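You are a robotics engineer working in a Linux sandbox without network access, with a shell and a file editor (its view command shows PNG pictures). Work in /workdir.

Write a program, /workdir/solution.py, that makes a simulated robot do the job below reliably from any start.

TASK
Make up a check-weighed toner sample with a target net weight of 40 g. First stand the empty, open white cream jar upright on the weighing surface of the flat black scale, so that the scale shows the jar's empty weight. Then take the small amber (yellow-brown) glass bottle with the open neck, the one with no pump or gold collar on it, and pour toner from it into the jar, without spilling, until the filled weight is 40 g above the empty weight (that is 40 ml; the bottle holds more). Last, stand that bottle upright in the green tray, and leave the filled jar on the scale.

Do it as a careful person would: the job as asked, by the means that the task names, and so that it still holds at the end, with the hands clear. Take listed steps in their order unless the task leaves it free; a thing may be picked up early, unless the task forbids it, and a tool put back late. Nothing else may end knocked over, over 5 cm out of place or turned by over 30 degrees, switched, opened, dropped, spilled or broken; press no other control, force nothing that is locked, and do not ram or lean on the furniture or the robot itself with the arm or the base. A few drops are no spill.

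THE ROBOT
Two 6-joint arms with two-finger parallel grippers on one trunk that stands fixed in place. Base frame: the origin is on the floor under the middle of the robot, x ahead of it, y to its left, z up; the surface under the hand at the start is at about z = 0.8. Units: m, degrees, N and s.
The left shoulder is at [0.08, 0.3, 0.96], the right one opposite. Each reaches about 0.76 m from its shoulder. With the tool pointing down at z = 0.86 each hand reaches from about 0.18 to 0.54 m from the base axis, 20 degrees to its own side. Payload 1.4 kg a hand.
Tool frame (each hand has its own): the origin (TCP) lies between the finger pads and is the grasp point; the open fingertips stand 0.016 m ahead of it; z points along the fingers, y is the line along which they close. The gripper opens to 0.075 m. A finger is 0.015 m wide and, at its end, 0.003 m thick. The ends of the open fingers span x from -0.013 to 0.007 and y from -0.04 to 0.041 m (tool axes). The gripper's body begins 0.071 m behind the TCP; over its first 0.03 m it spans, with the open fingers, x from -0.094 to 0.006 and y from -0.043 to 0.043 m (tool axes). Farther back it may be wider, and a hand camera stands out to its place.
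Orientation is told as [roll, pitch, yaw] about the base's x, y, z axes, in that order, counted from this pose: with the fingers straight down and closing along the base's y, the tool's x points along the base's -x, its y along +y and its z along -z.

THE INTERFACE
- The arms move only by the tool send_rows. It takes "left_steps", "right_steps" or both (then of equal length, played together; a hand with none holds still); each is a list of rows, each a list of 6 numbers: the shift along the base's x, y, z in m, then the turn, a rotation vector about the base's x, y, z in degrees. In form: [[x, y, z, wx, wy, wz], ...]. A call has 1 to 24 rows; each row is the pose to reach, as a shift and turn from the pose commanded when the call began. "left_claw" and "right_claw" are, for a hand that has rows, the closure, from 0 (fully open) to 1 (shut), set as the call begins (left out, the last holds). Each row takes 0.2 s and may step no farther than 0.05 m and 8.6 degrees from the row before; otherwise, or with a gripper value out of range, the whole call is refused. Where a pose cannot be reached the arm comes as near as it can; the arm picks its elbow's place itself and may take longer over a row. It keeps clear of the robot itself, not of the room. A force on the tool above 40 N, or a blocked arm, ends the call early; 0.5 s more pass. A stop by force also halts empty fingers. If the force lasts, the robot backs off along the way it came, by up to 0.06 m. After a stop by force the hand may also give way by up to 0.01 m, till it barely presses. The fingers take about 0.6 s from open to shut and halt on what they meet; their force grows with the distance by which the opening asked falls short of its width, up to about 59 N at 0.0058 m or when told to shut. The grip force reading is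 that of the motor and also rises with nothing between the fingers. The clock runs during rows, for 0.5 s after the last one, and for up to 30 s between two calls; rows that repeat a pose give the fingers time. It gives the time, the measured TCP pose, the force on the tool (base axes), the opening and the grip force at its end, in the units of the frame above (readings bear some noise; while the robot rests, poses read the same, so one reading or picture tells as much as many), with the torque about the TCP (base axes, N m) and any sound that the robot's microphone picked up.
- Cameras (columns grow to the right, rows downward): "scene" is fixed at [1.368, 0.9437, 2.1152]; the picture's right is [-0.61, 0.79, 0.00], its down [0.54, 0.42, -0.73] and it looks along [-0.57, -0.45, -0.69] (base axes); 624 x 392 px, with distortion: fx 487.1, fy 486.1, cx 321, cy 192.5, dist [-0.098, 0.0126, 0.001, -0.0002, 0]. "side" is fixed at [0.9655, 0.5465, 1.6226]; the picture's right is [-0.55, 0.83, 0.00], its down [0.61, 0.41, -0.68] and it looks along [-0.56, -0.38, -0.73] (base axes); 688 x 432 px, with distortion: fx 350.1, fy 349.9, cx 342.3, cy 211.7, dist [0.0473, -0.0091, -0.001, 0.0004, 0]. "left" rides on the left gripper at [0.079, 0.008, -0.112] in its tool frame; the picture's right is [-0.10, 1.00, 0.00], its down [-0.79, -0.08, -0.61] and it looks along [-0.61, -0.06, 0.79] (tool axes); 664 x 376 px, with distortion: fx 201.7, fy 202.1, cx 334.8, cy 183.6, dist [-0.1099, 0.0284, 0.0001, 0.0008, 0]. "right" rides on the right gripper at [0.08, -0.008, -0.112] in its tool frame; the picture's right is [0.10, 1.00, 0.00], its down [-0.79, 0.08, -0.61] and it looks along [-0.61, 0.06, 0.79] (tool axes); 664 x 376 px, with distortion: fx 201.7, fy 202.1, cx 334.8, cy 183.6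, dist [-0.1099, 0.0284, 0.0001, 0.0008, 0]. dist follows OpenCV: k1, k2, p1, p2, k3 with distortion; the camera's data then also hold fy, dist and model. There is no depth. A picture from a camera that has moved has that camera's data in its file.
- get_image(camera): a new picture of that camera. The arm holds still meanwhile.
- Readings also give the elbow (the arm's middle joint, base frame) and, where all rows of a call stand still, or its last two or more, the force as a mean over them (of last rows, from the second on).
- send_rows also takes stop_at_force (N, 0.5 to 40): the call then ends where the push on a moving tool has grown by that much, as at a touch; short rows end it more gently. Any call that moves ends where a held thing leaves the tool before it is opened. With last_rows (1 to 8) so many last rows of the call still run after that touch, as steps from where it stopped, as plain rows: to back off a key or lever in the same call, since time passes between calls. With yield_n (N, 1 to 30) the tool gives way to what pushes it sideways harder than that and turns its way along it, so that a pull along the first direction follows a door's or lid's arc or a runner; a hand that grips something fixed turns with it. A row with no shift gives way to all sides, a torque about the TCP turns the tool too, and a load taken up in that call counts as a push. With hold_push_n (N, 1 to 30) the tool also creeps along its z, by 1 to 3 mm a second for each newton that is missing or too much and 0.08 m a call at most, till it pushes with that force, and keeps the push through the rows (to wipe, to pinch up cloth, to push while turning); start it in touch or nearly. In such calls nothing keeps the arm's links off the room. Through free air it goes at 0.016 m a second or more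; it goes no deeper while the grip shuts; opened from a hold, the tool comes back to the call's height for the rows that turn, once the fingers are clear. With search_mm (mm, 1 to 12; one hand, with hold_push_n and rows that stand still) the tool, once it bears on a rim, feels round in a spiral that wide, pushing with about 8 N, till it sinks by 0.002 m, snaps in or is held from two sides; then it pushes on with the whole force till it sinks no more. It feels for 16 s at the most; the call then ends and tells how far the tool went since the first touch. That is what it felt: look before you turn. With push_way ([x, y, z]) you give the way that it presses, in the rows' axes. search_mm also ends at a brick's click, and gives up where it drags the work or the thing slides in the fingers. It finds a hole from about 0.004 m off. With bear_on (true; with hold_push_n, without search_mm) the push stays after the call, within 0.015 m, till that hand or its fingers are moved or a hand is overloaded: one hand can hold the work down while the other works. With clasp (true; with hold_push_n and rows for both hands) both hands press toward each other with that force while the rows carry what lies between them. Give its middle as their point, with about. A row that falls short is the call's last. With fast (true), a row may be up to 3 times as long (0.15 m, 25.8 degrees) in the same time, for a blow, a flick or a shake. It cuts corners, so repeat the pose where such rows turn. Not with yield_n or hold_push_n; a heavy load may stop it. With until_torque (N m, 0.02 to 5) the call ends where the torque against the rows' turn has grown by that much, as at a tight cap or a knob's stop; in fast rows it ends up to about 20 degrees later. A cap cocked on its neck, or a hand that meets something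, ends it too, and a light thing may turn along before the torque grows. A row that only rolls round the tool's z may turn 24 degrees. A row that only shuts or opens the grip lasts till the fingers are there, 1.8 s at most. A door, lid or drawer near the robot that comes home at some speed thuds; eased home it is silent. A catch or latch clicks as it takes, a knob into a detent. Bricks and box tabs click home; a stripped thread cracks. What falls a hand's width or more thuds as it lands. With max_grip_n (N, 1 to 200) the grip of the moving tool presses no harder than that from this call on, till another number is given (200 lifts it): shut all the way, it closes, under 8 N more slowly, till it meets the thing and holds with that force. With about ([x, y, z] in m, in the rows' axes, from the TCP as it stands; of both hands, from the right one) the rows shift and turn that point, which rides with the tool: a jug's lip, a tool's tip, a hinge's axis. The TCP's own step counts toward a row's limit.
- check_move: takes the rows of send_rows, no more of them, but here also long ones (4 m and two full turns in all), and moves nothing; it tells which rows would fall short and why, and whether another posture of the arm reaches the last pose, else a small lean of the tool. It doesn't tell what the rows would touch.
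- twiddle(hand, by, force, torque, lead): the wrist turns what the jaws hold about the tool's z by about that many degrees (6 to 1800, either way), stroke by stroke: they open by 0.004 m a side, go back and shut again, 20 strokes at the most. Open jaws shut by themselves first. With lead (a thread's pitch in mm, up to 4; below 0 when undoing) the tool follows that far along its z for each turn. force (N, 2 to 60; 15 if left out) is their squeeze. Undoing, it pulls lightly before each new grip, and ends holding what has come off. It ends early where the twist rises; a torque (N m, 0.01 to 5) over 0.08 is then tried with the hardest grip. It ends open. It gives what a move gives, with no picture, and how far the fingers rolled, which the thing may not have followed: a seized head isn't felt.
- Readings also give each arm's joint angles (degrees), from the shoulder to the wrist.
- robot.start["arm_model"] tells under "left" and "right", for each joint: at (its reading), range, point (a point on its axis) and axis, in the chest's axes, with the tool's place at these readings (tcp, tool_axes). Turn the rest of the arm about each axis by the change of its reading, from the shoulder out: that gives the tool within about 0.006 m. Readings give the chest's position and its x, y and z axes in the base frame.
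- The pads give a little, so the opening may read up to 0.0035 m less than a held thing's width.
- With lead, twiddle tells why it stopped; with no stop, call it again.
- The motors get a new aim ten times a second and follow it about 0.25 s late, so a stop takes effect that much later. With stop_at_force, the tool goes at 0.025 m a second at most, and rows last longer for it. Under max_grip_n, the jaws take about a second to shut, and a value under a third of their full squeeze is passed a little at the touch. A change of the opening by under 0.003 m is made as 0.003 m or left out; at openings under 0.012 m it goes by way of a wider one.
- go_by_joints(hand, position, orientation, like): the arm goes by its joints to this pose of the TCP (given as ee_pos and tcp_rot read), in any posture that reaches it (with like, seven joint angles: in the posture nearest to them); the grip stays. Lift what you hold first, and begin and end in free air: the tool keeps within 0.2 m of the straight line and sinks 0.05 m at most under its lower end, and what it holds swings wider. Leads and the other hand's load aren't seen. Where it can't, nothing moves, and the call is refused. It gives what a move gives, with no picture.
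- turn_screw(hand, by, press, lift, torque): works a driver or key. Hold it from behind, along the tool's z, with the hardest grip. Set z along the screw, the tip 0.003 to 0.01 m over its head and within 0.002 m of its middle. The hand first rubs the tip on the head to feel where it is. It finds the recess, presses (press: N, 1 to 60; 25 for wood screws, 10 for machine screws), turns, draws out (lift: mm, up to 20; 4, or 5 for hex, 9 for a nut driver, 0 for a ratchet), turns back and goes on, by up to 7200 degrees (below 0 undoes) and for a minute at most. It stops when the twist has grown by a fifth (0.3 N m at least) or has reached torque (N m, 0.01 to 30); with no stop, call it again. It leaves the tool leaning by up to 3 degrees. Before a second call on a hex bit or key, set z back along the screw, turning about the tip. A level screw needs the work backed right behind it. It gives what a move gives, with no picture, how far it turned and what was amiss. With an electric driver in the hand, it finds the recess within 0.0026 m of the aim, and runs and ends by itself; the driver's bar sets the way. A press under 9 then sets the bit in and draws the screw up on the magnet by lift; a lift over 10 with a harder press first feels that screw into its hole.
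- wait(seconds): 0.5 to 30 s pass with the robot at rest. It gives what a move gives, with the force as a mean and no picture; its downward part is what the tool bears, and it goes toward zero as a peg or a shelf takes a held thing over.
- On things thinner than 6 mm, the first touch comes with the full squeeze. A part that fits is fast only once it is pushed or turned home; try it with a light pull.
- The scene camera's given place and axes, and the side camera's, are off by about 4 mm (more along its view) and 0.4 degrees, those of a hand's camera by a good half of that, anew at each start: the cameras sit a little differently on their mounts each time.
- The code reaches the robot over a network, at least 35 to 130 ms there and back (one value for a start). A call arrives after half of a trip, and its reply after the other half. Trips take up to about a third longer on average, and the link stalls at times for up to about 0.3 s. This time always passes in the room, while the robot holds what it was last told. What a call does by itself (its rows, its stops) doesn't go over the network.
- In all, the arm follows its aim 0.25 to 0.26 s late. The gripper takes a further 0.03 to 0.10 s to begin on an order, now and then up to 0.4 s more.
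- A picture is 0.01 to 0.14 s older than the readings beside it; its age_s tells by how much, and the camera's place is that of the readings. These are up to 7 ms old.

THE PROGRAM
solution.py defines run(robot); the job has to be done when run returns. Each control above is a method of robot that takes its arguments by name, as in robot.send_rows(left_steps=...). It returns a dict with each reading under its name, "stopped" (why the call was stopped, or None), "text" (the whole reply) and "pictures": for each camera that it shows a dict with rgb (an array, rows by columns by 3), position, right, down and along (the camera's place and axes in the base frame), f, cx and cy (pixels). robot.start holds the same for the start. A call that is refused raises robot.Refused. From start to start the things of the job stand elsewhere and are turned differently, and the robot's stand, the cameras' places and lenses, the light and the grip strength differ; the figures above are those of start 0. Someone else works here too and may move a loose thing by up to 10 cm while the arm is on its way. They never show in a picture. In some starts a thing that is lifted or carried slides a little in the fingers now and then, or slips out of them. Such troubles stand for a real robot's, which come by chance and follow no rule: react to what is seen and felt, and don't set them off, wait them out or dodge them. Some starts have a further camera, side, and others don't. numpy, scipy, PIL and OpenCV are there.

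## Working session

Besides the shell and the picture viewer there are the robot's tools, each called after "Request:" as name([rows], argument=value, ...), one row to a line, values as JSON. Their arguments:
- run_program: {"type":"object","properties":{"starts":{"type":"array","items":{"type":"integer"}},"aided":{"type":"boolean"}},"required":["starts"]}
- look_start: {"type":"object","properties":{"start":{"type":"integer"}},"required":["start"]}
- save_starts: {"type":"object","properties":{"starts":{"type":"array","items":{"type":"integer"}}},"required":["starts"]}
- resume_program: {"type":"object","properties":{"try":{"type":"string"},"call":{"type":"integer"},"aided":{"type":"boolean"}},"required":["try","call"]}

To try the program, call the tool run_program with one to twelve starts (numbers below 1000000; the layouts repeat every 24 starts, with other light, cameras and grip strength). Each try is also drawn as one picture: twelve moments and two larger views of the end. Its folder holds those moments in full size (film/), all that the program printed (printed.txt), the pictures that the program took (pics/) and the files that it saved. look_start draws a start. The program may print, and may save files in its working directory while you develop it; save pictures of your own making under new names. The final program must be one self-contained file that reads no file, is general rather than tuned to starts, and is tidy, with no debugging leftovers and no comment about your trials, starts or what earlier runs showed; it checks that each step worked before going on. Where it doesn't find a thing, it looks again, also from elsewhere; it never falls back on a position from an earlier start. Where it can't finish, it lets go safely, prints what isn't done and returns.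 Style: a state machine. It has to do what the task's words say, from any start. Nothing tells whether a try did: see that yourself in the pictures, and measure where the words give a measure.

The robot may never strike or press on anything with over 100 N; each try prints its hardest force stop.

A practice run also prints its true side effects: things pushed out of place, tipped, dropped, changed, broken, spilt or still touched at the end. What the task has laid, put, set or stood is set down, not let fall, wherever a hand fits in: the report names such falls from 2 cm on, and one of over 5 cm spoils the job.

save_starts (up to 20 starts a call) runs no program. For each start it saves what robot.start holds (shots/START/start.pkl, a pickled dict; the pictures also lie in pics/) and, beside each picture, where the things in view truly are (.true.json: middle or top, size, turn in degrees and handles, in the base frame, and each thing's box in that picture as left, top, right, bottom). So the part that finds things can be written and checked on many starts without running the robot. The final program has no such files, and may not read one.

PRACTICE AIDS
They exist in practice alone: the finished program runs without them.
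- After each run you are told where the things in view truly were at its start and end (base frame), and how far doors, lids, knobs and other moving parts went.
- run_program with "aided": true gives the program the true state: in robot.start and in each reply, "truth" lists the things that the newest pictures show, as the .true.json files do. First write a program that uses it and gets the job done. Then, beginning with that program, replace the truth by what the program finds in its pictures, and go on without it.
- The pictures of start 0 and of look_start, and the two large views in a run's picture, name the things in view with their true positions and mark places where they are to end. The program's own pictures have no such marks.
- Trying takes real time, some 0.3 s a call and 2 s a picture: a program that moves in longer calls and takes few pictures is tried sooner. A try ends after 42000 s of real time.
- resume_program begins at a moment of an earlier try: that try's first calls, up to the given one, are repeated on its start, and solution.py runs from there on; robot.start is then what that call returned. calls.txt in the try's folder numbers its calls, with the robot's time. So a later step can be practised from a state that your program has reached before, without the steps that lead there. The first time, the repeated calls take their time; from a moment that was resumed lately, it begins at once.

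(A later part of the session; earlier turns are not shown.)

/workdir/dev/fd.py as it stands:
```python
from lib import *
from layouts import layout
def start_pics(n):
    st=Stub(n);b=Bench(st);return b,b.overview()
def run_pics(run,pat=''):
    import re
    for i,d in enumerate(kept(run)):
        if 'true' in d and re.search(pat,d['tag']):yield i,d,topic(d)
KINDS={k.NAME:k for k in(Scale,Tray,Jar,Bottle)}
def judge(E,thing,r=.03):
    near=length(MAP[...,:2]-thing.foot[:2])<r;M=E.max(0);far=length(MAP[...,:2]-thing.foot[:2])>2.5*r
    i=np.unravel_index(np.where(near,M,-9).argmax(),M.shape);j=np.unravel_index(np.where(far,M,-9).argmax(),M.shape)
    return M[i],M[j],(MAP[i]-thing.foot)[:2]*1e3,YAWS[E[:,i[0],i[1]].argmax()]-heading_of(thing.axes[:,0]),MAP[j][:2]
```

```bash
cd /workdir && cat src/70_bench.py && cat src/40_arm.py
```

```text
# ----------------------------------------------------------------------------
# The robot at its bench: what it knows of the things there, and its basic skills
# ----------------------------------------------------------------------------

KINDS = (Scale, Tray, Bottle, Jar)
BENCH_MIDDLE = np.array([0.45, 0.0, TABLE])
LIFT = 0.055


class Bench:
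    def __init__(self, robot):
        self.robot, self.reading = robot, dict(robot.start)
        self.arms = [Arm(robot, self.reading, hand) for hand in HANDS]
        self.camera_errors = {name: np.zeros(6) for name in robot.start["pictures"] if name not in HANDS}
        self.things, self.last_seen = {}, dict.fromkeys(KINDS, BENCH_MIDDLE)
        self.album = collections.deque(maxlen=16)
        self.clutter = np.zeros(MAP.shape[:2], np.float32)

    def other(self, arm):
        return self.arms[1 - self.arms.index(arm)]

    def holder(self, kind):
        return next((arm for arm in self.arms if isinstance(arm.grip, kind)), None)

    @property
    def free_arms(self):
        return [arm for arm in self.arms if not arm.grip]

    @property
    def missing(self):
        return [kind for kind in KINDS if kind not in self.things and not self.holder(kind)]

    @property
    def ground(self):
        """The map's cells at the height where a vessel would stand."""
        bases = [self.things[kind] for kind in (Scale, Tray) if kind in self.things]
        return at_height(MAP, TABLE + sum(base.FLOOR * base.covers(MAP) for base in bases))

    def room(self, arm, without=None, other_postures=None):
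        """The room round an arm, with the other arm where it is or in the given postures.
        A missing thing may be anywhere, and an arm that does not know its errors stays higher."""
        other = self.other(arm)
        postures = np.reshape(other.joints if other_postures is None else other_postures, (-1, 6))
        things = [thing for kind, thing in self.things.items() if kind is not without]
        clutter = 0 * self.clutter if self.missing else self.clutter
        top = CLUTTER_TOP + (0.04 if len(arm.sightings) < 2 else 0.0)
        return Room(things, other.spheres(postures, other.grip).reshape(-1, 4), clutter, top)

    def wait(self, seconds):
        self.reading.update(self.robot.wait(seconds=seconds))
        for arm in self.arms:
            arm.check_grip()

    # Moving

    def move(self, arm, goal):
        for waypoints in itertools.islice(routes(arm, self.room(arm), goal), 6):
            if arm.can_follow(waypoints):
                return arm.follow(waypoints, 0.4 if arm.grip else 1.0, USUAL_LEAD)
        arm.tried.append(goal)
        raise Blocked(f"the {arm.hand} arm found no clear route")

    def rise(self, arm, height):
        plan = plan_rise(arm, self.room(arm), height).needed_for("rise")
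        arm.follow(plan.joints, 0.25 if arm.grip else 0.4, np.where(USUAL_LEAD > 0, 2 * USUAL_LEAD, arm.lead))

    def rise_clear(self, arm):
        """Lifts what the hand holds off the bench, or an empty hand over anything
        that may stand near it, as far as there is room above."""
        clear, room = TABLE + LIFT if arm.grip else CLUTTER_TOP + 0.02, self.room(arm)
        for _ in range(3):
            spheres = arm.spheres(arm.joints, arm.grip)[7:]
            height = np.clip(clear - (spheres[:, 2] - spheres[:, 3]).min(), 0.0, 0.06)
            plan = plan_rise(arm, room, height)
            if height > 0.015 and plan.cost < np.inf:
                before, after = room.clearance(arm.spheres(np.array([arm.joints, plan.joints[-1]]), arm.grip))[0]
                if after > min(before - 0.005, 0.02) and arm.can_follow(plan.joints):
                    self.rise(arm, height)

    def park(self, *arms):
        for arm in arms:
            side = -arm.chain.sign
            goal = arm.nominal.solve(np.array([0.3, 0.52 * side, 1.02]), leaning(42.0 * side, 15.0))[0]
            if length(goal - arm.goal) > 1.0:
                if min(self.room(arm).clearance(arm.spheres(arm.joints, arm.grip))) < 0.02:
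                    self.rise_clear(arm)
                self.move(arm, goal)

    # Looking

    def look(self, arm):
        picture = arm.snap().placed(*arm.camera)
        picture.blockers = np.r_[arm.spheres(arm.joints, arm.grip)[7:-3], self.room(arm).spheres]
        return picture

    def overview(self):
        """Pictures of the fixed cameras, by name."""
        pictures = {}
        for name, error in self.camera_errors.items():
            picture = Picture(self.robot.get_image(camera=name)["pictures"][name]).nudged(error)
            picture.blockers = np.vstack([arm.spheres(arm.joints, arm.grip) for arm in self.arms])
            pictures[name] = picture
        return pictures

    def align_fixed_cameras(self):
        for name, picture in self.overview().items():
            outline = self.things[Scale].outline(picture.position)
            fit = fit_outline(lambda twist: (picture.nudged(twist), outline), [0.005] * 3 + [0.5] * 3)
            log('  align', name, round(fit.support, 2), round(fit.visible, 2), (fit.values * ([1e3] * 3 + [1] * 3)).round(1))  #DEV
            if fit.support > 0.5 and fit.visible > 0.5:
                self.camera_errors[name] += fit.values

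    def views(self, arms, target, distance, elevation, count, judge=None, other_postures=None):
        """Brings one of the arms to one view of a place after another, for as long as asked."""
        used = []
        for _ in range(count + 3):
            apart = [] if len(arms) > 1 else other_postures
            plans = [plan_view(arm, self.room(arm, None, apart), target, distance, elevation, used, judge)
                     for arm in arms]
            plan = min(plans, key=lambda plan: plan.cost)
            if plan.cost == np.inf:
                return
            plan.needed_for('view')  #DEV
            try:
                if len(arms) > 1:
                    self.park(self.other(plan.arm))
                self.move(plan.arm, plan.joints[0])
            except Blocked:
                continue
            yield plan.arm
            used.append(unit(target - plan.arm.camera[0]))
            if len(used) == count:
                return

    def find(self, kind):
        """Looks closely at one likely place after another, until the thing is seen there."""
        self.park(*self.free_arms)
        search = Search(kind, self.ground, self.last_seen[kind])
        for picture in self.overview().values():
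            self.album.append(picture.packed())
            search.add(picture)
        for _ in range(6):
            guess = search.best()
            log('  guess', kind.NAME, guess.foot, round(float(search.score.max()), 2))  #DEV
            thing = self.examine(guess, search)
            if thing:
                self.things[kind] = thing
                return
            search.doubt(guess)
        raise Trouble(f"the {kind.NAME} was not found")

    def examine(self, guess, search):
        """The thing near the guess, if two close views agree on it. An arm that
        does not know its errors yet can only tell roughly, and one view has to do."""
        distance, elevation = (0.22, 45.0) if isinstance(guess, Vessel) else (0.3, 60.0)
        places = []
        for arm in self.views(self.free_arms, guess.at(guess.HEIGHT / 2 * UP), distance, elevation, 4):
            picture = self.look(arm)
            rough = recognise(picture, guess, search.ground)
            if rough and not arm.sightings:
                return rough
            if arm.sightings:
                self.album.append(picture.packed())
            thing = rough and refit(picture, rough)
            if thing:
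                for place in places:
                    if length(place - thing.foot) < 0.013:
                        return type(thing)(at_height((place + thing.foot) / 2, rough.foot[2]), thing.axes)
                places.append(thing.foot)
            search.add(picture)
            if not thing and length(search.best().foot - guess.foot) > 0.05:
                break
        return None

    def map_clutter(self):
        self.clutter = clutter_map(map(Picture.packed, self.album), self.things.values())

    def confirm(self, kind):
        """Makes sure that the cameras do not show a thing somewhere else than it was."""
        search = Search(kind, MAP, self.things[kind].foot)
        for picture in [*self.overview().values(), *map(self.look, self.arms)]:
            search.add(picture)
        log('  confirm', kind.NAME, ((search.best().foot - self.things[kind].foot) * 1e3).round(), round(float(search.score.max()), 2), round(float(search.score_near(self.things[kind])), 2))  #DEV
        if search.score.max() > max(search.score_near(self.things[kind]), 0.1) + 0.08:
            self.lose(kind)

    def track(self, kind, *arms):
        """Measures anew where a thing is, with the first of the arms' cameras that
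        shows it. Gives the place of its foot as it appears to that arm."""
        for arm in arms:
            thing = refit(self.look(arm), self.things[kind])
            if thing:
                self.things[kind] = kind(at_height(thing.foot, self.things[kind].foot[2]), thing.axes)
                return thing.foot
        self.lose(kind)

    def check_hold(self, arm):
        """Makes sure that the held vessel has not slid between the fingers, or else notes how far it has."""
        slide = slide_of(self.look(arm), arm.held)
        log('  slide', slide * 1e3)  #DEV
        if length(slide) > 0.0065:
            arm.grip = type(arm.grip)(arm.grip.at(slide), arm.grip.axes)
            raise Trouble(f"the {arm.grip.NAME} has slid in the {arm.hand} hand")

    def lose(self, kind):
        self.last_seen[kind] = self.things.pop(kind).foot
        raise Trouble(f"the {kind.NAME} is not seen where it was")

    def read(self, arms):
        grams = (read_display(self.look(arm), self.things[Scale]) for arm in arms)
        return next((value for value in grams if value is not None), None)

    def weigh(self, arms, count):
        """The mean of some readings in a row that agree and have stopped rising, or None."""
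        grams = []
        for _ in range(count + 8):
            self.wait(0.5)
            grams.append(self.read(arms))
            last = [value for value in grams if value is not None][-count:]
            if len(last) == count and np.ptp(last) <= 1 + count // 3 and last[-1] <= max(last[:-1]):
                return float(np.mean(last))
            if grams[-3:] == [None] * 3:
                break
        return None

    # Taking up and setting down

    def approach(self, arm, kind, R):
        """Brings the open fingers round a vessel, steered by the hand's camera; gives where it is."""
        planned = self.things[kind]
        for back in (0.065, 0.04, 0.01, 0.0, 0.0):
            foot = self.track(kind, arm)
            if length(foot - planned.foot) > 0.025:
                self.lose(kind)
            if length(foot + kind.GRIP_HEIGHT * UP - arm.pose[0]) < 0.0035:
                return foot
            arm.reach(foot + kind.GRIP_HEIGHT * UP - back * R[:, 2], R, 0.35)
            arm.settle()
        return self.track(kind, arm)

    def pick(self, arm, kind, lean):
        self.park(self.other(arm))
        plan = plan_pick(arm, self.room(arm, kind), self.things[kind], lean).needed_for(f"take the {kind.NAME}")
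        self.move(arm, plan.joints[0])
        with arm.trying(plan):
            foot = self.approach(arm, kind, leaning(plan.heading, lean))
            grip = kind(foot, turn(2, plan.heading)).seen_from(*arm.pose)
            off_centre = grip.at(kind.GRIP_HEIGHT * UP)
            log('  off centre', off_centre)  #DEV
            if length(off_centre) < 0.012:
                arm.work_fingers(2 * kind.RADIUS - SQUEEZE, max_grip_n=kind.GRIP_FORCE)
                self.wait(0.5)
            if not arm.feels(kind):
                self.lose(kind)
        arm.grip = grip.slid(0.0, -off_centre[1])
        self.last_seen[kind] = self.things.pop(kind).foot
        self.rise(arm, LIFT)
        self.check_hold(arm)

    def put(self, arm, plan):
        """Lowers the held vessel from the plan's first posture until it stands, and lets go."""
        kind, upright = type(arm.grip), turn(2, plan.heading)
        arm.settle(0.005)
        self.check_hold(arm)
        arm.follow(plan.joints[1:-1], 0.3)
        arm.settle()
        for depth in np.arange(HOVER - 0.005, -0.03, -0.004):
            arm.reach(*arm.grip.tool_for(plan.spot + depth * UP, upright), 0.2)
            height = arm.held.foot[2] - plan.spot[2]
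            if depth < min(height - 0.01, -0.006):
                break
        else:
            raise Trouble(f"the {kind.NAME} did not come to stand")
        arm.reach(*arm.grip.tool_for(plan.spot + (height - 0.004) * UP, upright), 0.2)
        self.things[kind] = kind(at_height(arm.held.foot, plan.spot[2]))
        arm.let_go()
        self.rise(arm, 0.065)

    def put_aside(self, arm, near):
        """Stands the held vessel on the bare bench, between places that are known to be on it."""
        corners = [self.last_seen[type(arm.grip)]] + [thing.foot for thing in self.things.values()]
        shares = np.random.default_rng(0).dirichlet([0.4] * len(corners), 300)
        spots = at_height(np.r_[corners[:1], shares @ corners], TABLE)
        cost = 4.0 * length(spots - near)
        for thing in self.things.values():
            cost[thing.covers(spots, arm.grip.RADIUS + 0.005)] = np.inf
        best = np.argsort(cost)[:60]
        plan = plan_put(arm, self.room(arm), arm.grip, spots[best], cost[best]).needed_for("put its load aside")
        self.move(arm, plan.joints[0])
        self.put(arm, plan)


# ----------------------------------------------------------------------------
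# The arms: readings, self-calibration and moves
# ----------------------------------------------------------------------------

OPEN = 0.075
# The fingers are asked to close only this much past a vessel's width: they would flick one that slips.
SQUEEZE = 0.009
USUAL_LEAD = np.array([0.0, 0.0, 0.005, 0.0, 0.0, 0.0])
ERROR_SPREAD = np.array([
    0.6, 0.6, 0.6, 4.0, 2.0, 3.5,  # the joints' offsets
    0.003, 0.003, 0.003,  # the base's shift
    0.002, 0.002, 0.0035, 0.25, 0.25, 0.25,  # the camera's shift and turn on its mount
    0.02, 0.02, 4.0])  # the shift and yaw of the scale that is sighted
VIEW_SPREAD = np.array([0.001] * 3 + [0.25] * 3)
# A finger as rows of spheres: tool z, their places along tool x, and the finger's thickness.
FINGER = [(0.012, (0.002, -0.006), 0.006), (0.0, (0.002, -0.008, -0.016), 0.008),
          (-0.015, (0.0, -0.015, -0.028), 0.012), (-0.03, (-0.002, -0.022, -0.042), 0.017),
          (-0.045, (-0.005, -0.03, -0.056), 0.024), (-0.058, (-0.006, -0.044, -0.082), 0.025)]


class Trouble(Exception):
    """A step of the job has not worked."""


class Blocked(Trouble):
    """An arm has no clear route to where it should go, and has not moved."""


def twist_between(first, second):
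    return np.concatenate([second[0] - first[0], to_rotvec(second[1] @ first[1].swapaxes(-1, -2))], -1)


def gripper_spheres(gap, sign):
    """Fingers, body, motor, stalk and camera, as (x, y, z, radius) in the tool's frame."""
    fingers = [(x, side * (gap + thickness) / 2, z, thickness / 2)
               for z, places, thickness in FINGER for x in places for side in (-1, 1)]
    body = [(x, y, -0.082, 0.019) for x in (-0.012, -0.044, -0.076) for y in (-0.026, 0, 0.026)]
    motor = [(-0.044, 0.0, z, 0.036) for z in (-0.105, -0.135)]
    camera = [(x, -0.008 * sign, -0.12, r) for x, r in ((0.02, 0.015), (0.05, 0.012), (0.086, 0.019))]
    return np.array(fingers + body + motor + camera)


class Arm:
    def __init__(self, robot, reading, hand):
        self.robot, self.reading, self.hand = robot, reading, hand
        self.nominal = Chain(hand)
        self.home = self.joints
        self.aim, self.goal, self.lead = self.read_pose, self.home, np.zeros(6)
        self.grip = None
        self.tried = []
        self.forget()
        picture, (position, R) = self.snap(), self.read_pose
        self.mount = (picture.position - position) @ R, R.T @ picture.axes
        self.frame = picture.placed(*self.mount)

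    # Where it is

    @property
    def read_pose(self):
        R = Rotation.from_euler("xyz", self.reading[f"{self.hand}_tcp_rot"], degrees=True)
        return np.array(self.reading[f"{self.hand}_ee_pos"]), R.as_matrix() @ FINGERS_DOWN

    @property
    def joints(self):
        return self.nominal.solve(*self.read_pose)[0]

    @property
    def pose(self):
        return self.chain.pose(self.joints)

    @property
    def gap(self):
        return self.reading[f"{self.hand}_finger_gap"]

    @property
    def held(self):
        return self.grip.carried_by(*self.pose)

    @property
    def holds_badly(self):
        """Whether the held vessel has slid far from where the fingers are meant to hold it."""
        return bool(self.grip) and length(self.grip.at((self.grip.GRIP_HEIGHT + 0.003) * UP)) > 0.012

    def tool_spheres(self, grip):
        tool = gripper_spheres(2 * grip.RADIUS if grip else OPEN, self.chain.sign)
        return np.r_[np.c_[grip.at(grip.SPHERES[:, :3]), grip.SPHERES[:, 3]], tool] if grip else tool

    def spheres(self, joints, grip=None):
        """Spheres that cover the arm's links (the first seven), what it holds, and the gripper."""
        (shoulder, elbow, forearm, wrist, tcp), R = self.chain.links(joints)
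        links = [(shoulder + elbow) / 2, *np.linspace(elbow, forearm, 5), wrist]
        tool = self.tool_spheres(grip)
        centres = np.concatenate(
            [np.stack(links, -2), tcp[..., None, :] + tool[:, :3] @ R.swapaxes(-1, -2)], -2)
        radii = np.r_[0.05, 0.06, 0.05, 0.045, 0.04, 0.045, 0.055, tool[:, 3]]
        return np.concatenate([centres, np.ones_like(centres[..., :1]) * radii[:, None]], -1)

    # The camera, and what its views of the scale tell about the arm

    def snap(self):
        return Picture(self.robot.get_image(camera=self.hand)["pictures"][self.hand])

    def would_show(self, point, position, R, grip):
        """Whether the camera would see a point past the gripper, with the tool at this pose."""
        self.frame.blockers = self.tool_spheres(grip)[:-3]
        return self.frame.shows(apply(R.swapaxes(-1, -2), point - position), 10)

    def forget(self):
        self.sightings, self.error, self.spread = [], np.zeros(18), ERROR_SPREAD.copy()
        self.refine_error()

    def camera_pose(self, joints, error):
        position, R = Chain(self.hand, error, self.home).pose(joints)
        place, axes = self.mount
        return position + R @ (place + error[9:12]), R @ from_rotvec(error[12:15]) @ axes

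    @property
    def camera(self):
        return self.camera_pose(self.joints, self.error)

    def mismatch(self, joints, scale, view):
        """How far a view (the camera's pose in the scale's frame) is from the expected one,
        and how the expected one changes with the error."""
        def miss(error):
            seen = view.carried_by(*scale.slid(*error[15:]).pose)
            return twist_between(self.camera_pose(joints, error), seen.pose)

        now, steps = miss(self.error), ERROR_SPREAD * 1e-3
        return now, np.stack([now - miss(self.error + step) for step in np.diag(steps)], 1) / steps

    def sight(self, picture, scale):
        """Refines the arm's error from a picture of the scale, if that is seen in it."""
        expected = scale.slid(*self.error[15:])
        jacobian = self.mismatch(self.joints, scale, Thing(*self.camera).seen_from(*expected.pose))[1]
        spread = np.linalg.cholesky(jacobian @ self.covariance @ jacobian.T + np.diag(3 * VIEW_SPREAD) ** 2)
        outline = expected.outline(picture.position)
        fit = fit_outline(lambda values: (picture.nudged(spread @ values), outline), np.ones(6))
        log('  sight', self.hand, round(fit.support, 2), round(fit.visible, 2), (spread @ fit.values * ([1e3] * 3 + [1] * 3)).round(1))  #DEV
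        if fit.support > 0.7 and fit.visible > 0.6:
            seen = picture.nudged(spread @ fit.values)
            view = Thing(seen.position, seen.axes).seen_from(*expected.pose)
            scatter = spread @ np.linalg.inv(fit.information + 0.01 * np.eye(6)) @ spread.T
            self.sightings.append((self.joints, scale, view, np.linalg.inv(scatter + np.diag(VIEW_SPREAD ** 2))))
            self.refine_error()
            log('  error', round(self.misfit, 1), (self.error * ([1] * 6 + [1e3] * 6 + [1] * 3 + [1e3, 1e3, 1])).round(1))  #DEV

    def anchor(self, scale):
        """From now on, the scale that has been sighted is taken to lie just here."""
        self.sightings = [(joints, scale, *rest) for joints, _, *rest in self.sightings]
        self.error[15:], self.spread[15:] = 0.0, 1e-5
        self.refine_error()

    def refine_error(self):
        for _ in range(4):
            information, pull, self.misfit = np.diag(self.spread ** -2), -self.error / self.spread ** 2, 0.0
            for *sighting, weight in self.sightings:
                miss, jacobian = self.mismatch(*sighting)
                information += jacobian.T @ weight @ jacobian
                pull += jacobian.T @ weight @ miss
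                self.misfit = max(self.misfit, miss @ weight @ miss)
            self.covariance = np.linalg.inv(information)
            self.error = self.error + self.covariance @ pull
        self.chain = Chain(self.hand, self.error, self.home)

    # Moves. The arm is meant to be at `goal`; it is commanded to `aim`, which lies beyond
    # the goal by `lead`, to make up for sag and friction.

    @property
    def miss(self):
        return twist_between(self.read_pose, self.nominal.pose(self.goal))

    def paced(self, waypoints, pace):
        """Joints for each row through the waypoints, easing in and out; pace 1 is the longest rows."""
        corners = np.vstack([self.goal, waypoints])
        path = np.vstack([np.linspace(a, b, 30) for a, b in zip(corners, corners[1:])])
        position, R = self.nominal.pose(path)
        steps = np.maximum(length(np.diff(position, axis=0)) / 0.035,
                           length(to_rotvec(R[1:] @ R[:-1].swapaxes(1, 2))) / 7.0)
        progress = np.r_[0.0, np.cumsum(steps / pace + 1e-9)]
        count = np.arange(math.ceil(min(progress[-1] + 2, 2 * progress[-1])))
        speed = np.minimum(np.minimum(count, count[::-1]) + 1, 3)
        marks = np.cumsum(speed) / speed.sum() * progress[-1]
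        return np.stack([np.interp(marks, progress, q) for q in path.T], 1)

    def can_follow(self, waypoints):
        """Asks the robot whether its own limits let it through the waypoints."""
        path = self.paced(waypoints, 1.0)
        path = path[::-math.ceil(len(path) / 24)][::-1]
        rows = twist_between(self.aim, self.nominal.pose(path))
        for before, turned in zip(rows[:, 3:], rows[1:, 3:]):
            if length(turned - before) > 180.0:
                turned -= 360.0 * unit(turned)
        try:
            reply = self.robot.check_move(**{f"{self.hand}_steps": rows.tolist()})
        except self.robot.Refused:
            log('  CHECK refused')  #DEV
            return False
        if any("fall short" in key for key in reply): log('  CHECK', reply['text'][:200], np.round(waypoints[-1]))  #DEV
        return not any("fall short" in key for key in reply)

    def follow(self, waypoints, pace=1.0, lead=None):
        path = self.paced(waypoints, pace)
        limit = np.array([0.025] * 3 + [3.0] * 3)
        lead = self.lead if lead is None else np.clip(lead, -limit, limit)
        change = lead - self.lead
        change /= max(1.0, length(change[:3]) / 0.012 / len(path), length(change[3:]) / 1.2 / len(path))
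        leads = np.linspace(self.lead, self.lead + change, len(path) + 1)[1:]
        position, R = self.nominal.pose(path)
        self.goal, self.lead = path[-1], leads[-1]
        self.send(position + leads[:, :3], from_rotvec(leads[:, 3:]) @ R)

    def reach(self, position, R, pace):
        """Goes straight to a pose close by."""
        joints, slack = self.chain.solve(position, R)
        if slack < 0.2:
            raise Trouble(f"the {self.hand} arm cannot reach that far")
        self.follow([joints], pace)

    def send(self, position, R, **options):
        for first in range(0, len(position), 24):
            part = position[first:first + 24], R[first:first + 24]
            rows = twist_between(self.aim, part)
            reply = self.robot.send_rows(**{f"{self.hand}_steps": rows.tolist()}, **options)
            self.reading.update(reply)
            self.aim = part[0][-1], part[1][-1]
            log(f"   {self.hand[0]} t={reply['t']} n={len(rows)} p={self.pose[0]} miss={(self.miss * ([1e3] * 3 + [1] * 3)).round(1)} lead={(self.lead[:3] * 1e3).round(0)} F={reply[self.hand + '_gripper_force']} gap={self.gap}", reply['stopped'] or '', *[v for k, v in reply.items() if 'reach' in k or 'sound' in k or 'heard' in k])  #DEV
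            if reply["stopped"] or any("out of reach" in key for key in reply):
                self.aim, self.goal, self.lead = self.read_pose, self.joints, np.zeros(6)
                self.check_grip()
                raise Trouble(f"the {self.hand} arm was stopped on its way")
            self.check_grip()

    def settle(self, tolerance=0.002, tries=3):
        """Leads the aim past the goal by as much as the arm stays short of it."""
        for _ in range(tries):
            if length(self.miss[:3]) < tolerance and length(self.miss[3:]) < 600 * tolerance:
                break
            self.follow([self.goal], lead=self.lead + self.miss)

    @contextlib.contextmanager
    def trying(self, plan):
        """If what follows goes wrong, later plans prefer other postures."""
        try:
            yield
        except Trouble:
            self.tried.append(plan.joints[0])
            raise

    def work_fingers(self, gap, **options):
        self.send(*[np.array([part] * 2) for part in self.aim], **{f"{self.hand}_claw": 1 - gap / OPEN}, **options)

    def feels(self, vessel):
        """Whether the fingers are kept apart by just a vessel's width."""
        return -0.0062 < self.gap - 2 * vessel.RADIUS < 0.003

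    def check_grip(self):
        if self.grip and self.gap < 2 * self.grip.RADIUS and not self.feels(self.grip):
            name, self.grip = self.grip.NAME, None
            raise Trouble(f"the {name} slipped out of the {self.hand} hand")

    def let_go(self):
        self.grip = None
        for _ in range(3):
            if self.gap < OPEN - 0.001:
                self.work_fingers(OPEN)
```

```bash
cd /workdir && cat dev/k1.py; echo ------; cat dev/k2.py; ls -la /tmp/k1_*; cat dev/final.sh dev/build.sh
```

```text
from fd import *
import lib
runs=sorted(os.path.basename(r) for r in glob.glob('../runs/01[5-7]_*')+glob.glob('../runs/02[13]_*'))[int(sys.argv[1])::2]
rng=np.random.default_rng(1);rows=[]
_is=lib.is_seen
def spy(p,t,f):
    _is.tint=0;r=_is(p,t,f);spy.v=(f.support,f.visible,_is.tint,t);return r
lib.is_seen=spy
for run in runs:
    for i,d,p in run_pics(run,'track'):
        for name,K in(('jar',Jar),('bottle',Bottle)):
            if name not in d['believed'] or name not in d['true']:continue
            b,t=K(*d['believed'][name]),K(*d['true'][name])
            if length(b.foot-p.position)>.3 or length(b.foot-t.foot)>.015 or not p.shows(b.outline(p.position).points).mean()>.9 or abs(p.project(b.foot)[0]-332)>150:continue
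            for k in range(3):
                g=b if k==0 else K(b.foot+rng.uniform(.04,.1)*toward(rng.uniform(0,360)),b.axes)
                if length((g.foot-p.position)[:2])<.06:continue
                spy.tint=0;refit(p,g);s,v,_,f=spy.v
                if v>.35:rows.append((run,i,name,k>0,s,float(spy.tint),float(length(f.foot-t.foot)),float(length(g.foot-p.position))))
pickle.dump(rows,open(f'/tmp/k1_{sys.argv[1]}.pkl','wb'))
------
import pickle,numpy as np
R=pickle.load(open('/tmp/k1_0.pkl','rb'))+pickle.load(open('/tmp/k1_1.pkl','rb'))
for near in(0,1):
  for neg in(0,1):
    s=np.array([r[4] for r in R if r[2]=='jar' and (r[6]>.015)==neg and (r[7]<.18)==near]);print('jar near',near,'neg',neg,len(s),np.percentile(s,[0,1,5,50,90,95,99,100]).round(2))
for neg in(0,1):
    a=np.array([r[4:6] for r in R if r[2]=='bottle' and (r[6]>.015)==neg]);print('bottle neg',neg,len(a))
    H=np.histogram2d(a[:,0],a[:,1],[np.r_[0,np.arange(.25,.61,.05),1],np.r_[-1,np.arange(.3,.91,.05),1.1]])[0].astype(int);print(H)
-rw-r--r-- 1 agent agent 42854 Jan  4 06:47 /tmp/k1_0.pkl
-rw-r--r-- 1 agent agent 52291 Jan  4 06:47 /tmp/k1_1.pkl
#!/bin/bash
cd /workdir; cat src/*.py | grep -v '#DEV$' > solution.py; python -m py_compile solution.py && rm -rf __pycache__
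#!/bin/bash
# build.sh [extra dev files...]
cd /workdir; cat src/*.py dev/log.py dev/aid.py $(for f in "$@"; do echo dev/$f.py; done) > solution.py; python -m py_compile solution.py && rm -rf __pycache__
```

```bash
cd /workdir/dev && python k2.py; ls ../runs | tail -30; for r in ../runs/024_*; do ls $r | tr '\n' ' '; break; done; free -g; nproc; df -h /workdir | tail -1
```

```text
jar near 0 neg 0 216 [0.5  0.55 0.67 0.9  0.94 0.94 0.96 0.98]
jar near 0 neg 1 420 [0.02 0.04 0.07 0.21 0.33 0.38 0.44 0.67]
jar near 1 neg 0 87 [0.44 0.44 0.49 0.75 0.84 0.9  0.91 0.92]
jar near 1 neg 1 154 [0.03 0.04 0.06 0.17 0.25 0.29 0.37 0.4 ]
bottle neg 0 266
[[ 0  0  0  0  0  0  0  0  0  0  0  0  0  0]
 [ 0  0  0  0  0  0  0  0  0  0  0  0  0  0]
 [ 0  0  0  1  0  0  0  0  0  0  0  0  0  0]
 [ 0  0  0  0  0  1  0  0  0  2  0  1  0  1]
 [ 0  0  0  0  0  0  0  0  2  4  1  5  3  8]
 [ 0  0  0  0  0  1  2  1  1  3  5  4  7 15]
 [ 0  0  0  0  0  1  4  1  4  6  2  4 16 36]
 [ 0  0  0  0  0  0  3  2  4  5  2  7  9 23]
 [ 0  0  0  0  1  0  6  0  0  3  4  3 10 42]]
bottle neg 1 467
[[196   6   3   0   2   2   1   0   0   0   0   0   0   0]
 [ 67   2   4   2   3   1   0   0   0   0   0   0   0   0]
 [ 52   5   3   5   2   3   2   0   1   0   0   0   0   0]
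 [ 25   2   1   7   5   2   8   0   1   0   1   0   0   0]
 [ 11   0   2   4   4   2   2   1   1   0   0   0   0   0]
 [  2   1   0   0   1   1   3   0   1   1   0   1   0   0]
 [  1   0   2   1   0   0   1   2   0   0   3   0   0   0]
 [  1   0   0   0   0   0   0   0   0   1   1   0   0   0]
 [  0   0   0   0   0   0   0   0   1   0   0   0   1   0]]
022_start106
022_start109
022_start110
022_start113
022_start116
022_start118
022_start119
022_start96
022_start97
022_start99
023_start109
023_start110
023_start116
023_start119
023_start24
023_start51
023_start59
023_start70
024_start120
024_start122
024_start124
024_start126
024_start129
024_start131
024_start133
024_start134
024_start136
024_start138
024_start141
024_start142
calls.txt clutter30.pkl film film.png kept0.pkl kept1.pkl log.txt pics printed.txt solution.py                total        used        free      shared  buff/cache   available
Mem:               3           0           2           0           0           3
Swap:              0           0           0
2
/dev/vda        252G  8.6G   73G  11% /
```

```bash
cd /workdir && cat src/30_things.py && cat dev/log.py dev/aid.py dev/fd.py
```

```text
# ----------------------------------------------------------------------------
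# The shapes of the things of the job
# ----------------------------------------------------------------------------

TABLE = 0.8


def rounded_rectangle(width, depth, radius, spacing):
    """Points round a rectangle with rounded corners, and their outward normals."""
    points, normals = [], []
    for quarter, (across, along) in enumerate([(width, depth), (depth, width)] * 2):
        R = turn(2, 90 * quarter)
        count = round((along - 2 * radius) / spacing)
        for share in (np.arange(count) + 0.5) / count - 0.5:
            points.append(R @ [across / 2, (along - 2 * radius) * share, 0])
            normals.append(R[:, 0])
        for way in toward([15, 45, 75]) if radius > spacing / 2 else []:
            points.append(R @ ([across / 2 - radius, along / 2 - radius, 0] + radius * way))
            normals.append(R @ way)
    return np.array(points), np.array(normals)


def ring_of_spheres(radius, z, size):
    """Spheres (x, y, z, radius) that fill out a round body's edge at one height."""
    return [(*((radius - size) * way + z * UP), size) for way in toward(np.arange(0, 360, 45))]


def block_distance(points, size, corner, top, wall=None):
    """Distance from an upright block with rounded corners, or from its wall alone."""
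    flat = np.abs(points[..., :2]) - (np.asarray(size) / 2 - corner)
    side = length(np.maximum(flat, 0)) + np.minimum(flat.max(-1), 0) - corner
    if wall is not None:
        side = np.abs(side + wall / 2) - wall / 2
    return prism_distance(side, points[..., 2] - top)


def prism_distance(side, above):
    outside = np.hypot(np.maximum(side, 0), np.maximum(above, 0))
    return outside + np.minimum(np.maximum(side, above), 0)


class Thing:
    """Where a thing is, or a stack of places where it may be: its foot's middle and its axes."""

    PLANES = ("light",)

    def __init__(self, foot, axes=np.eye(3)):
        self.foot, self.axes = np.asarray(foot, float), axes

    @property
    def pose(self):
        return self.foot, self.axes

    def at(self, local):
        return self.foot + apply(self.axes, local)

    def local(self, point):
        return (point - self.foot) @ self.axes

    def slid(self, dx, dy, yaw=0.0, dz=0.0):
        return type(self)(self.foot + [dx, dy, dz], turn(2, yaw) @ self.axes)

    def seen_from(self, position, R):
        """The thing in the frame of a tool at this pose."""
        return type(self)((self.foot - position) @ R, R.T @ self.axes)

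    def carried_by(self, position, R):
        """The thing, given in the tool's frame, when the tool is at this pose."""
        return type(self)(position + R @ self.foot, R @ self.axes)

    def tool_for(self, foot, axes):
        """The tool's pose that brings the thing, given in the tool's frame, to a place."""
        R = axes @ self.axes.T
        return foot - R @ self.foot, R

    @property
    def tilt(self):
        return np.degrees(np.arccos(np.clip(self.axes[..., 2, 2], -1.0, 1.0)))

    def covers(self, points, margin=0.0):
        """Whether points lie over or under the thing, widened by a margin."""
        return block_distance(self.local(points), self.SIZE, self.RADIUS, 1.0) < margin

    def outline(self, eye, like=None):
        """The edges that an eye sees of the thing, or the same ones as it sees of one close by."""
        points, tangents, outward, polarity = self.edges((like or self).local(eye))
        return Outline(self.at(points), tangents @ self.axes.T, outward @ self.axes.T, polarity)


class Stand(Thing):
    """The robot's own plate, mast and shoulders."""

    def distance(self, points):
        shoulders = np.abs(points - [0.06, 0.0, 0.0]) - [0.0, 0.3, 0.0]
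        return np.minimum.reduce([
            block_distance(points - [0.04, 0.0, 0.0], [0.25, 0.87], 0.0, 0.865),
            block_distance(points - [-0.05, 0.0, 0.0], 0.08, 0.04, 2.0),
            block_distance(shoulders, 0.13, 0.065, 1.01)])


class Display(Thing):
    SIZE = np.array([0.061, 0.025])
    FRAME = rounded_rectangle(*SIZE, 0.001, 0.004)
    TEXT = rounded_rectangle(0.044, 0.016, 0.001, 0.008)[0]

    def edges(self, eye):
        points, outward = self.FRAME
        return points, np.cross(UP, outward), outward, -np.ones(len(points))


class Scale(Thing):
    """Its x runs along the display's text, its y from the display to the pan."""

    NAME = "scale"
    SIZE, RADIUS, HEIGHT, FLOOR = np.array([0.17, 0.22]), 0.02, 0.018, 0.018
    PAN, PAN_SIZE = np.array([0.0, 0.018, HEIGHT]), np.array([0.146, 0.14])
    DISPLAY = np.array([0.0, -0.086, 0.0184])
    RIM = rounded_rectangle(0.1685, 0.2187, RADIUS, 0.008)

    @property
    def display(self):
        return Display(self.at(self.DISPLAY), self.axes)

    def edges(self, eye):
        rim, out = self.RIM
        far = ((eye - rim) * out).sum(1) < 0
        points = np.r_[rim[far] + 0.0166 * UP, Display.FRAME[0] + self.DISPLAY]
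        outward = np.r_[out[far], Display.FRAME[1]]
        polarity = np.where(np.arange(len(points)) < far.sum(), 1, -1)
        return points, np.cross(UP, outward), outward, polarity

    def distance(self, points):
        return block_distance(self.local(points), self.SIZE, self.RADIUS, self.HEIGHT + 0.003)

    def spots(self):
        """The pan's middle, or a little nearer to the robot where that is far away, and its cost."""
        middle = self.at(self.PAN)
        nearer = -np.clip(length(middle[:2]) - 0.52, 0.0, 0.035) * toward(heading_of(middle))
        return self.at([self.PAN + np.clip(nearer @ self.axes, -0.025, 0.025)]), np.zeros(1)

    def carries(self, jar):
        off = np.abs(self.local(jar.foot) - self.PAN)
        return off[2] < 0.005 and (off[:2] < self.PAN_SIZE / 2 - 0.025).all()


class Tray(Thing):
    NAME, PLANES = "tray", ("green",)
    SIZE, RADIUS, HEIGHT, FLOOR = np.array([0.24, 0.18]), 0.016, 0.035, 0.004
    RIM = rounded_rectangle(*SIZE, RADIUS, 0.012)
    BOTTOM = rounded_rectangle(*(SIZE - 0.012), RADIUS, 0.012)

    def edges(self, eye):
        (rim, rim_out), (bottom, bottom_out) = self.RIM, self.BOTTOM
        far = ((eye - rim) * rim_out).sum(1) < 0.15 * eye[2]
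        near = ((eye - bottom) * bottom_out).sum(1) > 0.25 * eye[2]
        points = np.r_[rim[far] + (self.HEIGHT - 0.001) * UP, bottom[near] + 0.001 * UP]
        outward = np.r_[rim_out[far], bottom_out[near]]
        return points, np.cross(UP, outward), outward, -np.ones(len(points))

    def distance(self, points):
        return block_distance(self.local(points), self.SIZE, self.RADIUS, self.HEIGHT, wall=0.008)

    def spots(self):
        """Places on the floor, well inside the wall, and their costs."""
        u, v = combinations(np.linspace(-1, 1, 11), np.linspace(-1, 1, 7))
        spots = np.stack([0.075 * u, 0.045 * v, np.full(len(u), self.FLOOR)], 1)
        return self.at(spots), 0.3 * np.maximum(u ** 4, v ** 4) + 0.02 * (u ** 2 + v ** 2)

    def carries(self, bottle):
        return self.covers(bottle.foot, -0.02)


class Vessel(Thing):
    """A round thing. SIDES are stretches of its wall (radius and height of both ends, number
    of points); ARCS are half circles (radius, height, 1 on the eye's side or -1 beyond,
    polarity, number of points); those with a polarity lie inside the silhouette and show from above."""

    def edges(self, eye):
        facing, reach = heading_of(eye), max(length(eye[:2]), 1e-3)
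        parts = []
        for r0, z0, r1, z1, count in self.SIDES:
            share = ((np.arange(count) + 0.5) / count)[:, None]
            grazing = (r0 + (r1 - r0) / (z1 - z0) * (eye[2] - z0)) / reach
            for side in (-1, 1) if abs(grazing) < 0.8 else ():
                way = toward(np.full(count, facing + side * math.degrees(math.acos(grazing))))
                along = (r1 - r0) * way + (z1 - z0) * UP
                parts.append((r0 * way + z0 * UP + share * along, unit(along), way, np.zeros(count)))
        for radius, z, side, polarity, count in self.ARCS:
            if polarity and eye[2] < z + 0.12 * reach:
                continue
            flip = 1.0 if eye[2] > z else -1.0
            way = side * flip * toward(facing + np.linspace(-60, 60, count))
            outward = way + (UP if z > self.HEIGHT / 2 else -UP) * (polarity == 0)
            parts.append((radius * way + z * UP, np.cross(UP, way), outward, np.full(count, polarity)))
        return [np.concatenate(column) for column in zip(*parts)]

    def distance(self, points):
        points = self.local(points)
        off_axis = length(points[..., :2])
        return np.min([prism_distance(off_axis - r, points[..., 2] - z) for r, z in self.STEPS], 0)


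class Jar(Vessel):
    NAME = "jar"
    SIZE, RADIUS, HEIGHT = 0.068, 0.034, 0.056
    GRIP_HEIGHT, GRIP_FORCE = 0.027, 35
    STEPS = [(RADIUS, 0.041), (0.03, HEIGHT)]
    SIDES = [(RADIUS, 0.004, RADIUS, 0.038, 6), (0.03, 0.047, 0.03, HEIGHT, 2)]
    ARCS = [(0.033, 0.002, 1, 0, 7), (0.0335, 0.039, 1, -1, 7), (0.0265, HEIGHT, 1, 1, 9),
            (0.03, HEIGHT, -1, 0, 9)]
    SPHERES = np.array(ring_of_spheres(0.035, 0.01, 0.012) + ring_of_spheres(0.034, 0.04, 0.016))


class Bottle(Vessel):
    NAME, PLANES = "bottle", ("light", "amber")
    SIZE, RADIUS, HEIGHT, MOUTH = 0.044, 0.022, 0.088, 0.008
    GRIP_HEIGHT, GRIP_FORCE = 0.034, 50
    STEPS = [(RADIUS, 0.061), (0.016, 0.068), (0.01, HEIGHT)]
    SIDES = [(RADIUS, 0.004, RADIUS, 0.058, 8), (RADIUS, 0.059, 0.0095, 0.073, 4),
             (0.0093, 0.074, 0.0093, HEIGHT, 4), (0.0197, 0.006, 0.0197, 0.056, 6)]
    ARCS = [(0.0215, 0.0003, 1, 0, 7), (0.0197, 0.0045, 1, 0, 7), (0.0093, HEIGHT, -1, 0, 5)]
    SPHERES = np.array(ring_of_spheres(0.023, 0.005, 0.006) + ring_of_spheres(RADIUS, 0.055, 0.008)
                       + [(0, 0, z, 0.022) for z in (0.022, 0.035, 0.048)] + [(0, 0, 0.08, 0.012)])



# ---- dev logging ----
import pickle, time as _time
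np.set_printoptions(precision=4,suppress=True,linewidth=200)
_LOG=open('log.txt','w');_PICS=[]
def log(*a):
    print(*a,file=_LOG);_LOG.flush()
def keep(tag,pic,**kw):
    d=dict(tag=tag,img=cv2.imencode('.png',pic.rgb.astype(np.uint8))[1],f=pic.focal[0],fy=pic.focal[1],cx=pic.centre[0],cy=pic.centre[1],dist=pic.dist,position=pic.position,right=pic.axes[:,0],down=pic.axes[:,1],along=pic.axes[:,2],blockers=pic.blockers,**kw)
    _PICS.append(1)
    with open('kept%d.pkl'%(len(_PICS)//80),'ab') as f: pickle.dump(d,f)

# ---- dev: truth stands in for finding; pictures are kept ----
TRUTH={}
_run=run
def note_truth(r):
    tr=r.get('truth') or []
    if isinstance(tr,dict): tr=tr.get('things',[])
    TRUTH['last']=tr
    for t in tr:
        n=t['name']
        if n=='check scale':TRUTH[Scale]=Scale(at_height(t['centre'],.8),turn(2,t['yaw']))
        elif n=='green pass tray':TRUTH[Tray]=Tray(at_height(t['top'],.8),turn(2,t['yaw']))
        elif 'centre' in t and 'size' in t:
            kind={'cream jar':Jar,'perfume bottle':Bottle}.get(n)
            if kind is Jar and any(u['name']=='jar lid' and length(np.array(u['centre'][:2])-t['centre'][:2])<.01 for u in tr):kind=None
            if kind is Jar and Jar in TRUTH and length(TRUTH[Jar].foot[:2]-t['centre'][:2])>.13 and t['centre'][1]<TRUTH[Jar].foot[1]+.05:kind=None
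            if kind is Bottle and abs(t['foot_top_z'][0]-.804)<.002 and not(Tray in TRUTH and length(TRUTH[Tray].foot[:2]-t['centre'][:2])<.15):kind=None
            if kind:
                TRUTH[kind]=kind(np.array(t['centre'])-kind.HEIGHT/2*UP);TRUTH[kind.NAME]=t
            else:TRUTH.setdefault('others',{})[tuple(np.round(t['centre'][:2],2))]=t
        elif 'top' in t and 'tray' in n:TRUTH.setdefault('others',{})[n]=t
class Spy:
    def __init__(s,robot):s.r=robot;s.start=robot.start;s.Refused=robot.Refused;note_truth(robot.start)
    def __getattr__(s,n):return getattr(s.r,n)
    def get_image(s,**k):
        r=s.r.get_image(**k);note_truth(r);return r
import inspect
def caller():
    return '/'.join([f.function for f in inspect.stack(0)[2:7] if f.function in dir(Job)+dir(Bench) and f.function!='run'][::-1])
_look,_overview,_track,_read=Bench.look,Bench.overview,Bench.track,Bench.read
def truths():
    return dict(truth=TRUTH['last'],true={k.NAME:(v.foot,v.axes) for k,v in TRUTH.items() if isinstance(k,type)})
def look(s,arm):
    p=_look(s,arm);tag=caller()
    keep(tag,p,hand=arm.hand,joints=arm.joints,error=arm.error,mount=arm.mount,t=s.reading['t'],believed={k.NAME:(v.foot,v.axes) for k,v in s.things.items()},held=[(a.hand,a.grip.NAME,a.held.foot,a.held.axes,a.pose) for a in s.arms if a.grip],**truths())
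    for a in s.arms:
        if a.grip and TRUTH.get(a.grip.NAME) in TRUTH['last']:
            t=TRUTH[a.grip.NAME];log('    held err',len(_PICS)-1,((t['centre']-a.held.at(a.grip.HEIGHT/2*UP))*1e3).round(),t['tilt'],round(float(a.held.tilt),1))
    return p
def overview(s):
    ps=_overview(s)
    for n,p in ps.items():keep(caller(),p,hand=n,t=s.reading['t'],believed={k.NAME:(v.foot,v.axes) for k,v in s.things.items()},**truths())
    return ps
def track(s,kind,*arms):
    th=_track(s,kind,*arms)
    if kind in TRUTH:log('    track err',len(_PICS)-1,((TRUTH[kind].foot-th)*1e3).round(1))
    return th
def read(s,arms):
    v=_read(s,arms);log('    read',v,getattr(read_display,'note',''));return v
Bench.look,Bench.overview,Bench.track,Bench.read=look,overview,track,read
_find,_mapc=Bench.find,Bench.map_clutter
def find(s,kind):
    _find(s,kind);th=s.things[kind]
    log('  FOUND',kind.NAME,len(_PICS)-1,th.foot,round(float(heading_of(th.axes[:,0]))),*((((TRUTH[kind].foot-th.foot)*1e3).round(),round(float(heading_of(TRUTH[kind].axes[:,0])))) if kind in TRUTH else ()))
def map_clutter(s):
    _mapc(s);pickle.dump((s.clutter,{k.NAME:v.pose for k,v in s.things.items()},TRUTH.get('others',{})),open('clutter%d.pkl'%len(_PICS),'wb'))
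    if Scale in TRUTH:log('  scale err',((TRUTH[Scale].foot-s.things[Scale].foot)*1e3).round(1))
Bench.find,Bench.map_clutter=find,map_clutter
class Enough(Exception):pass
def run(robot):
    t=_time.time()
    try:_run(Spy(robot))
    except Enough:print('dry end')
    log('END real',round(_time.time()-t),'cpu',round(_time.process_time()),'pics',len(_PICS))
from lib import *
from layouts import layout
def start_pics(n):
    st=Stub(n);b=Bench(st);return b,b.overview()
def run_pics(run,pat=''):
    import re
    for i,d in enumerate(kept(run)):
        if 'true' in d and re.search(pat,d['tag']):yield i,d,topic(d)
KINDS={k.NAME:k for k in(Scale,Tray,Jar,Bottle)}
def judge(E,thing,r=.03):
    near=length(MAP[...,:2]-thing.foot[:2])<r;M=E.max(0);far=length(MAP[...,:2]-thing.foot[:2])>2.5*r
    i=np.unravel_index(np.where(near,M,-9).argmax(),M.shape);j=np.unravel_index(np.where(far,M,-9).argmax(),M.shape)
    return M[i],M[j],(MAP[i]-thing.foot)[:2]*1e3,YAWS[E[:,i[0],i[1]].argmax()]-heading_of(thing.axes[:,0]),MAP[j][:2]
```

```bash
cd /workdir/dev && cat > k3.py <<'E'
import pickle,numpy as np
R=pickle.load(open('/tmp/k1_0.pkl','rb'))+pickle.load(open('/tmp/k1_1.pkl','rb'))
P=np.array([r[4:6] for r in R if r[2]=='bottle' and r[6]<=.015]);N=np.array([r[4:6] for r in R if r[2]=='bottle' and r[6]>.015])
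for name,f in dict(old=lambda s,t:(t>.55)&(s>.37),a=lambda s,t:(t>.5)&(s*t>.24),b=lambda s,t:(t>.5)&(s*t>.22),c=lambda s,t:(s*t>.24),d=lambda s,t:(s*t>.25)).items():
    print(name,'missed',(~f(*P.T)).sum(),'of',len(P),'false',f(*N.T).sum(),'of',len(N))
E
python k3.py
```

```text
old missed 6 of 266 false 27 of 467
a missed 3 of 266 false 21 of 467
b missed 3 of 266 false 29 of 467
c missed 2 of 266 false 21 of 467
d missed 2 of 266 false 19 of 467
```

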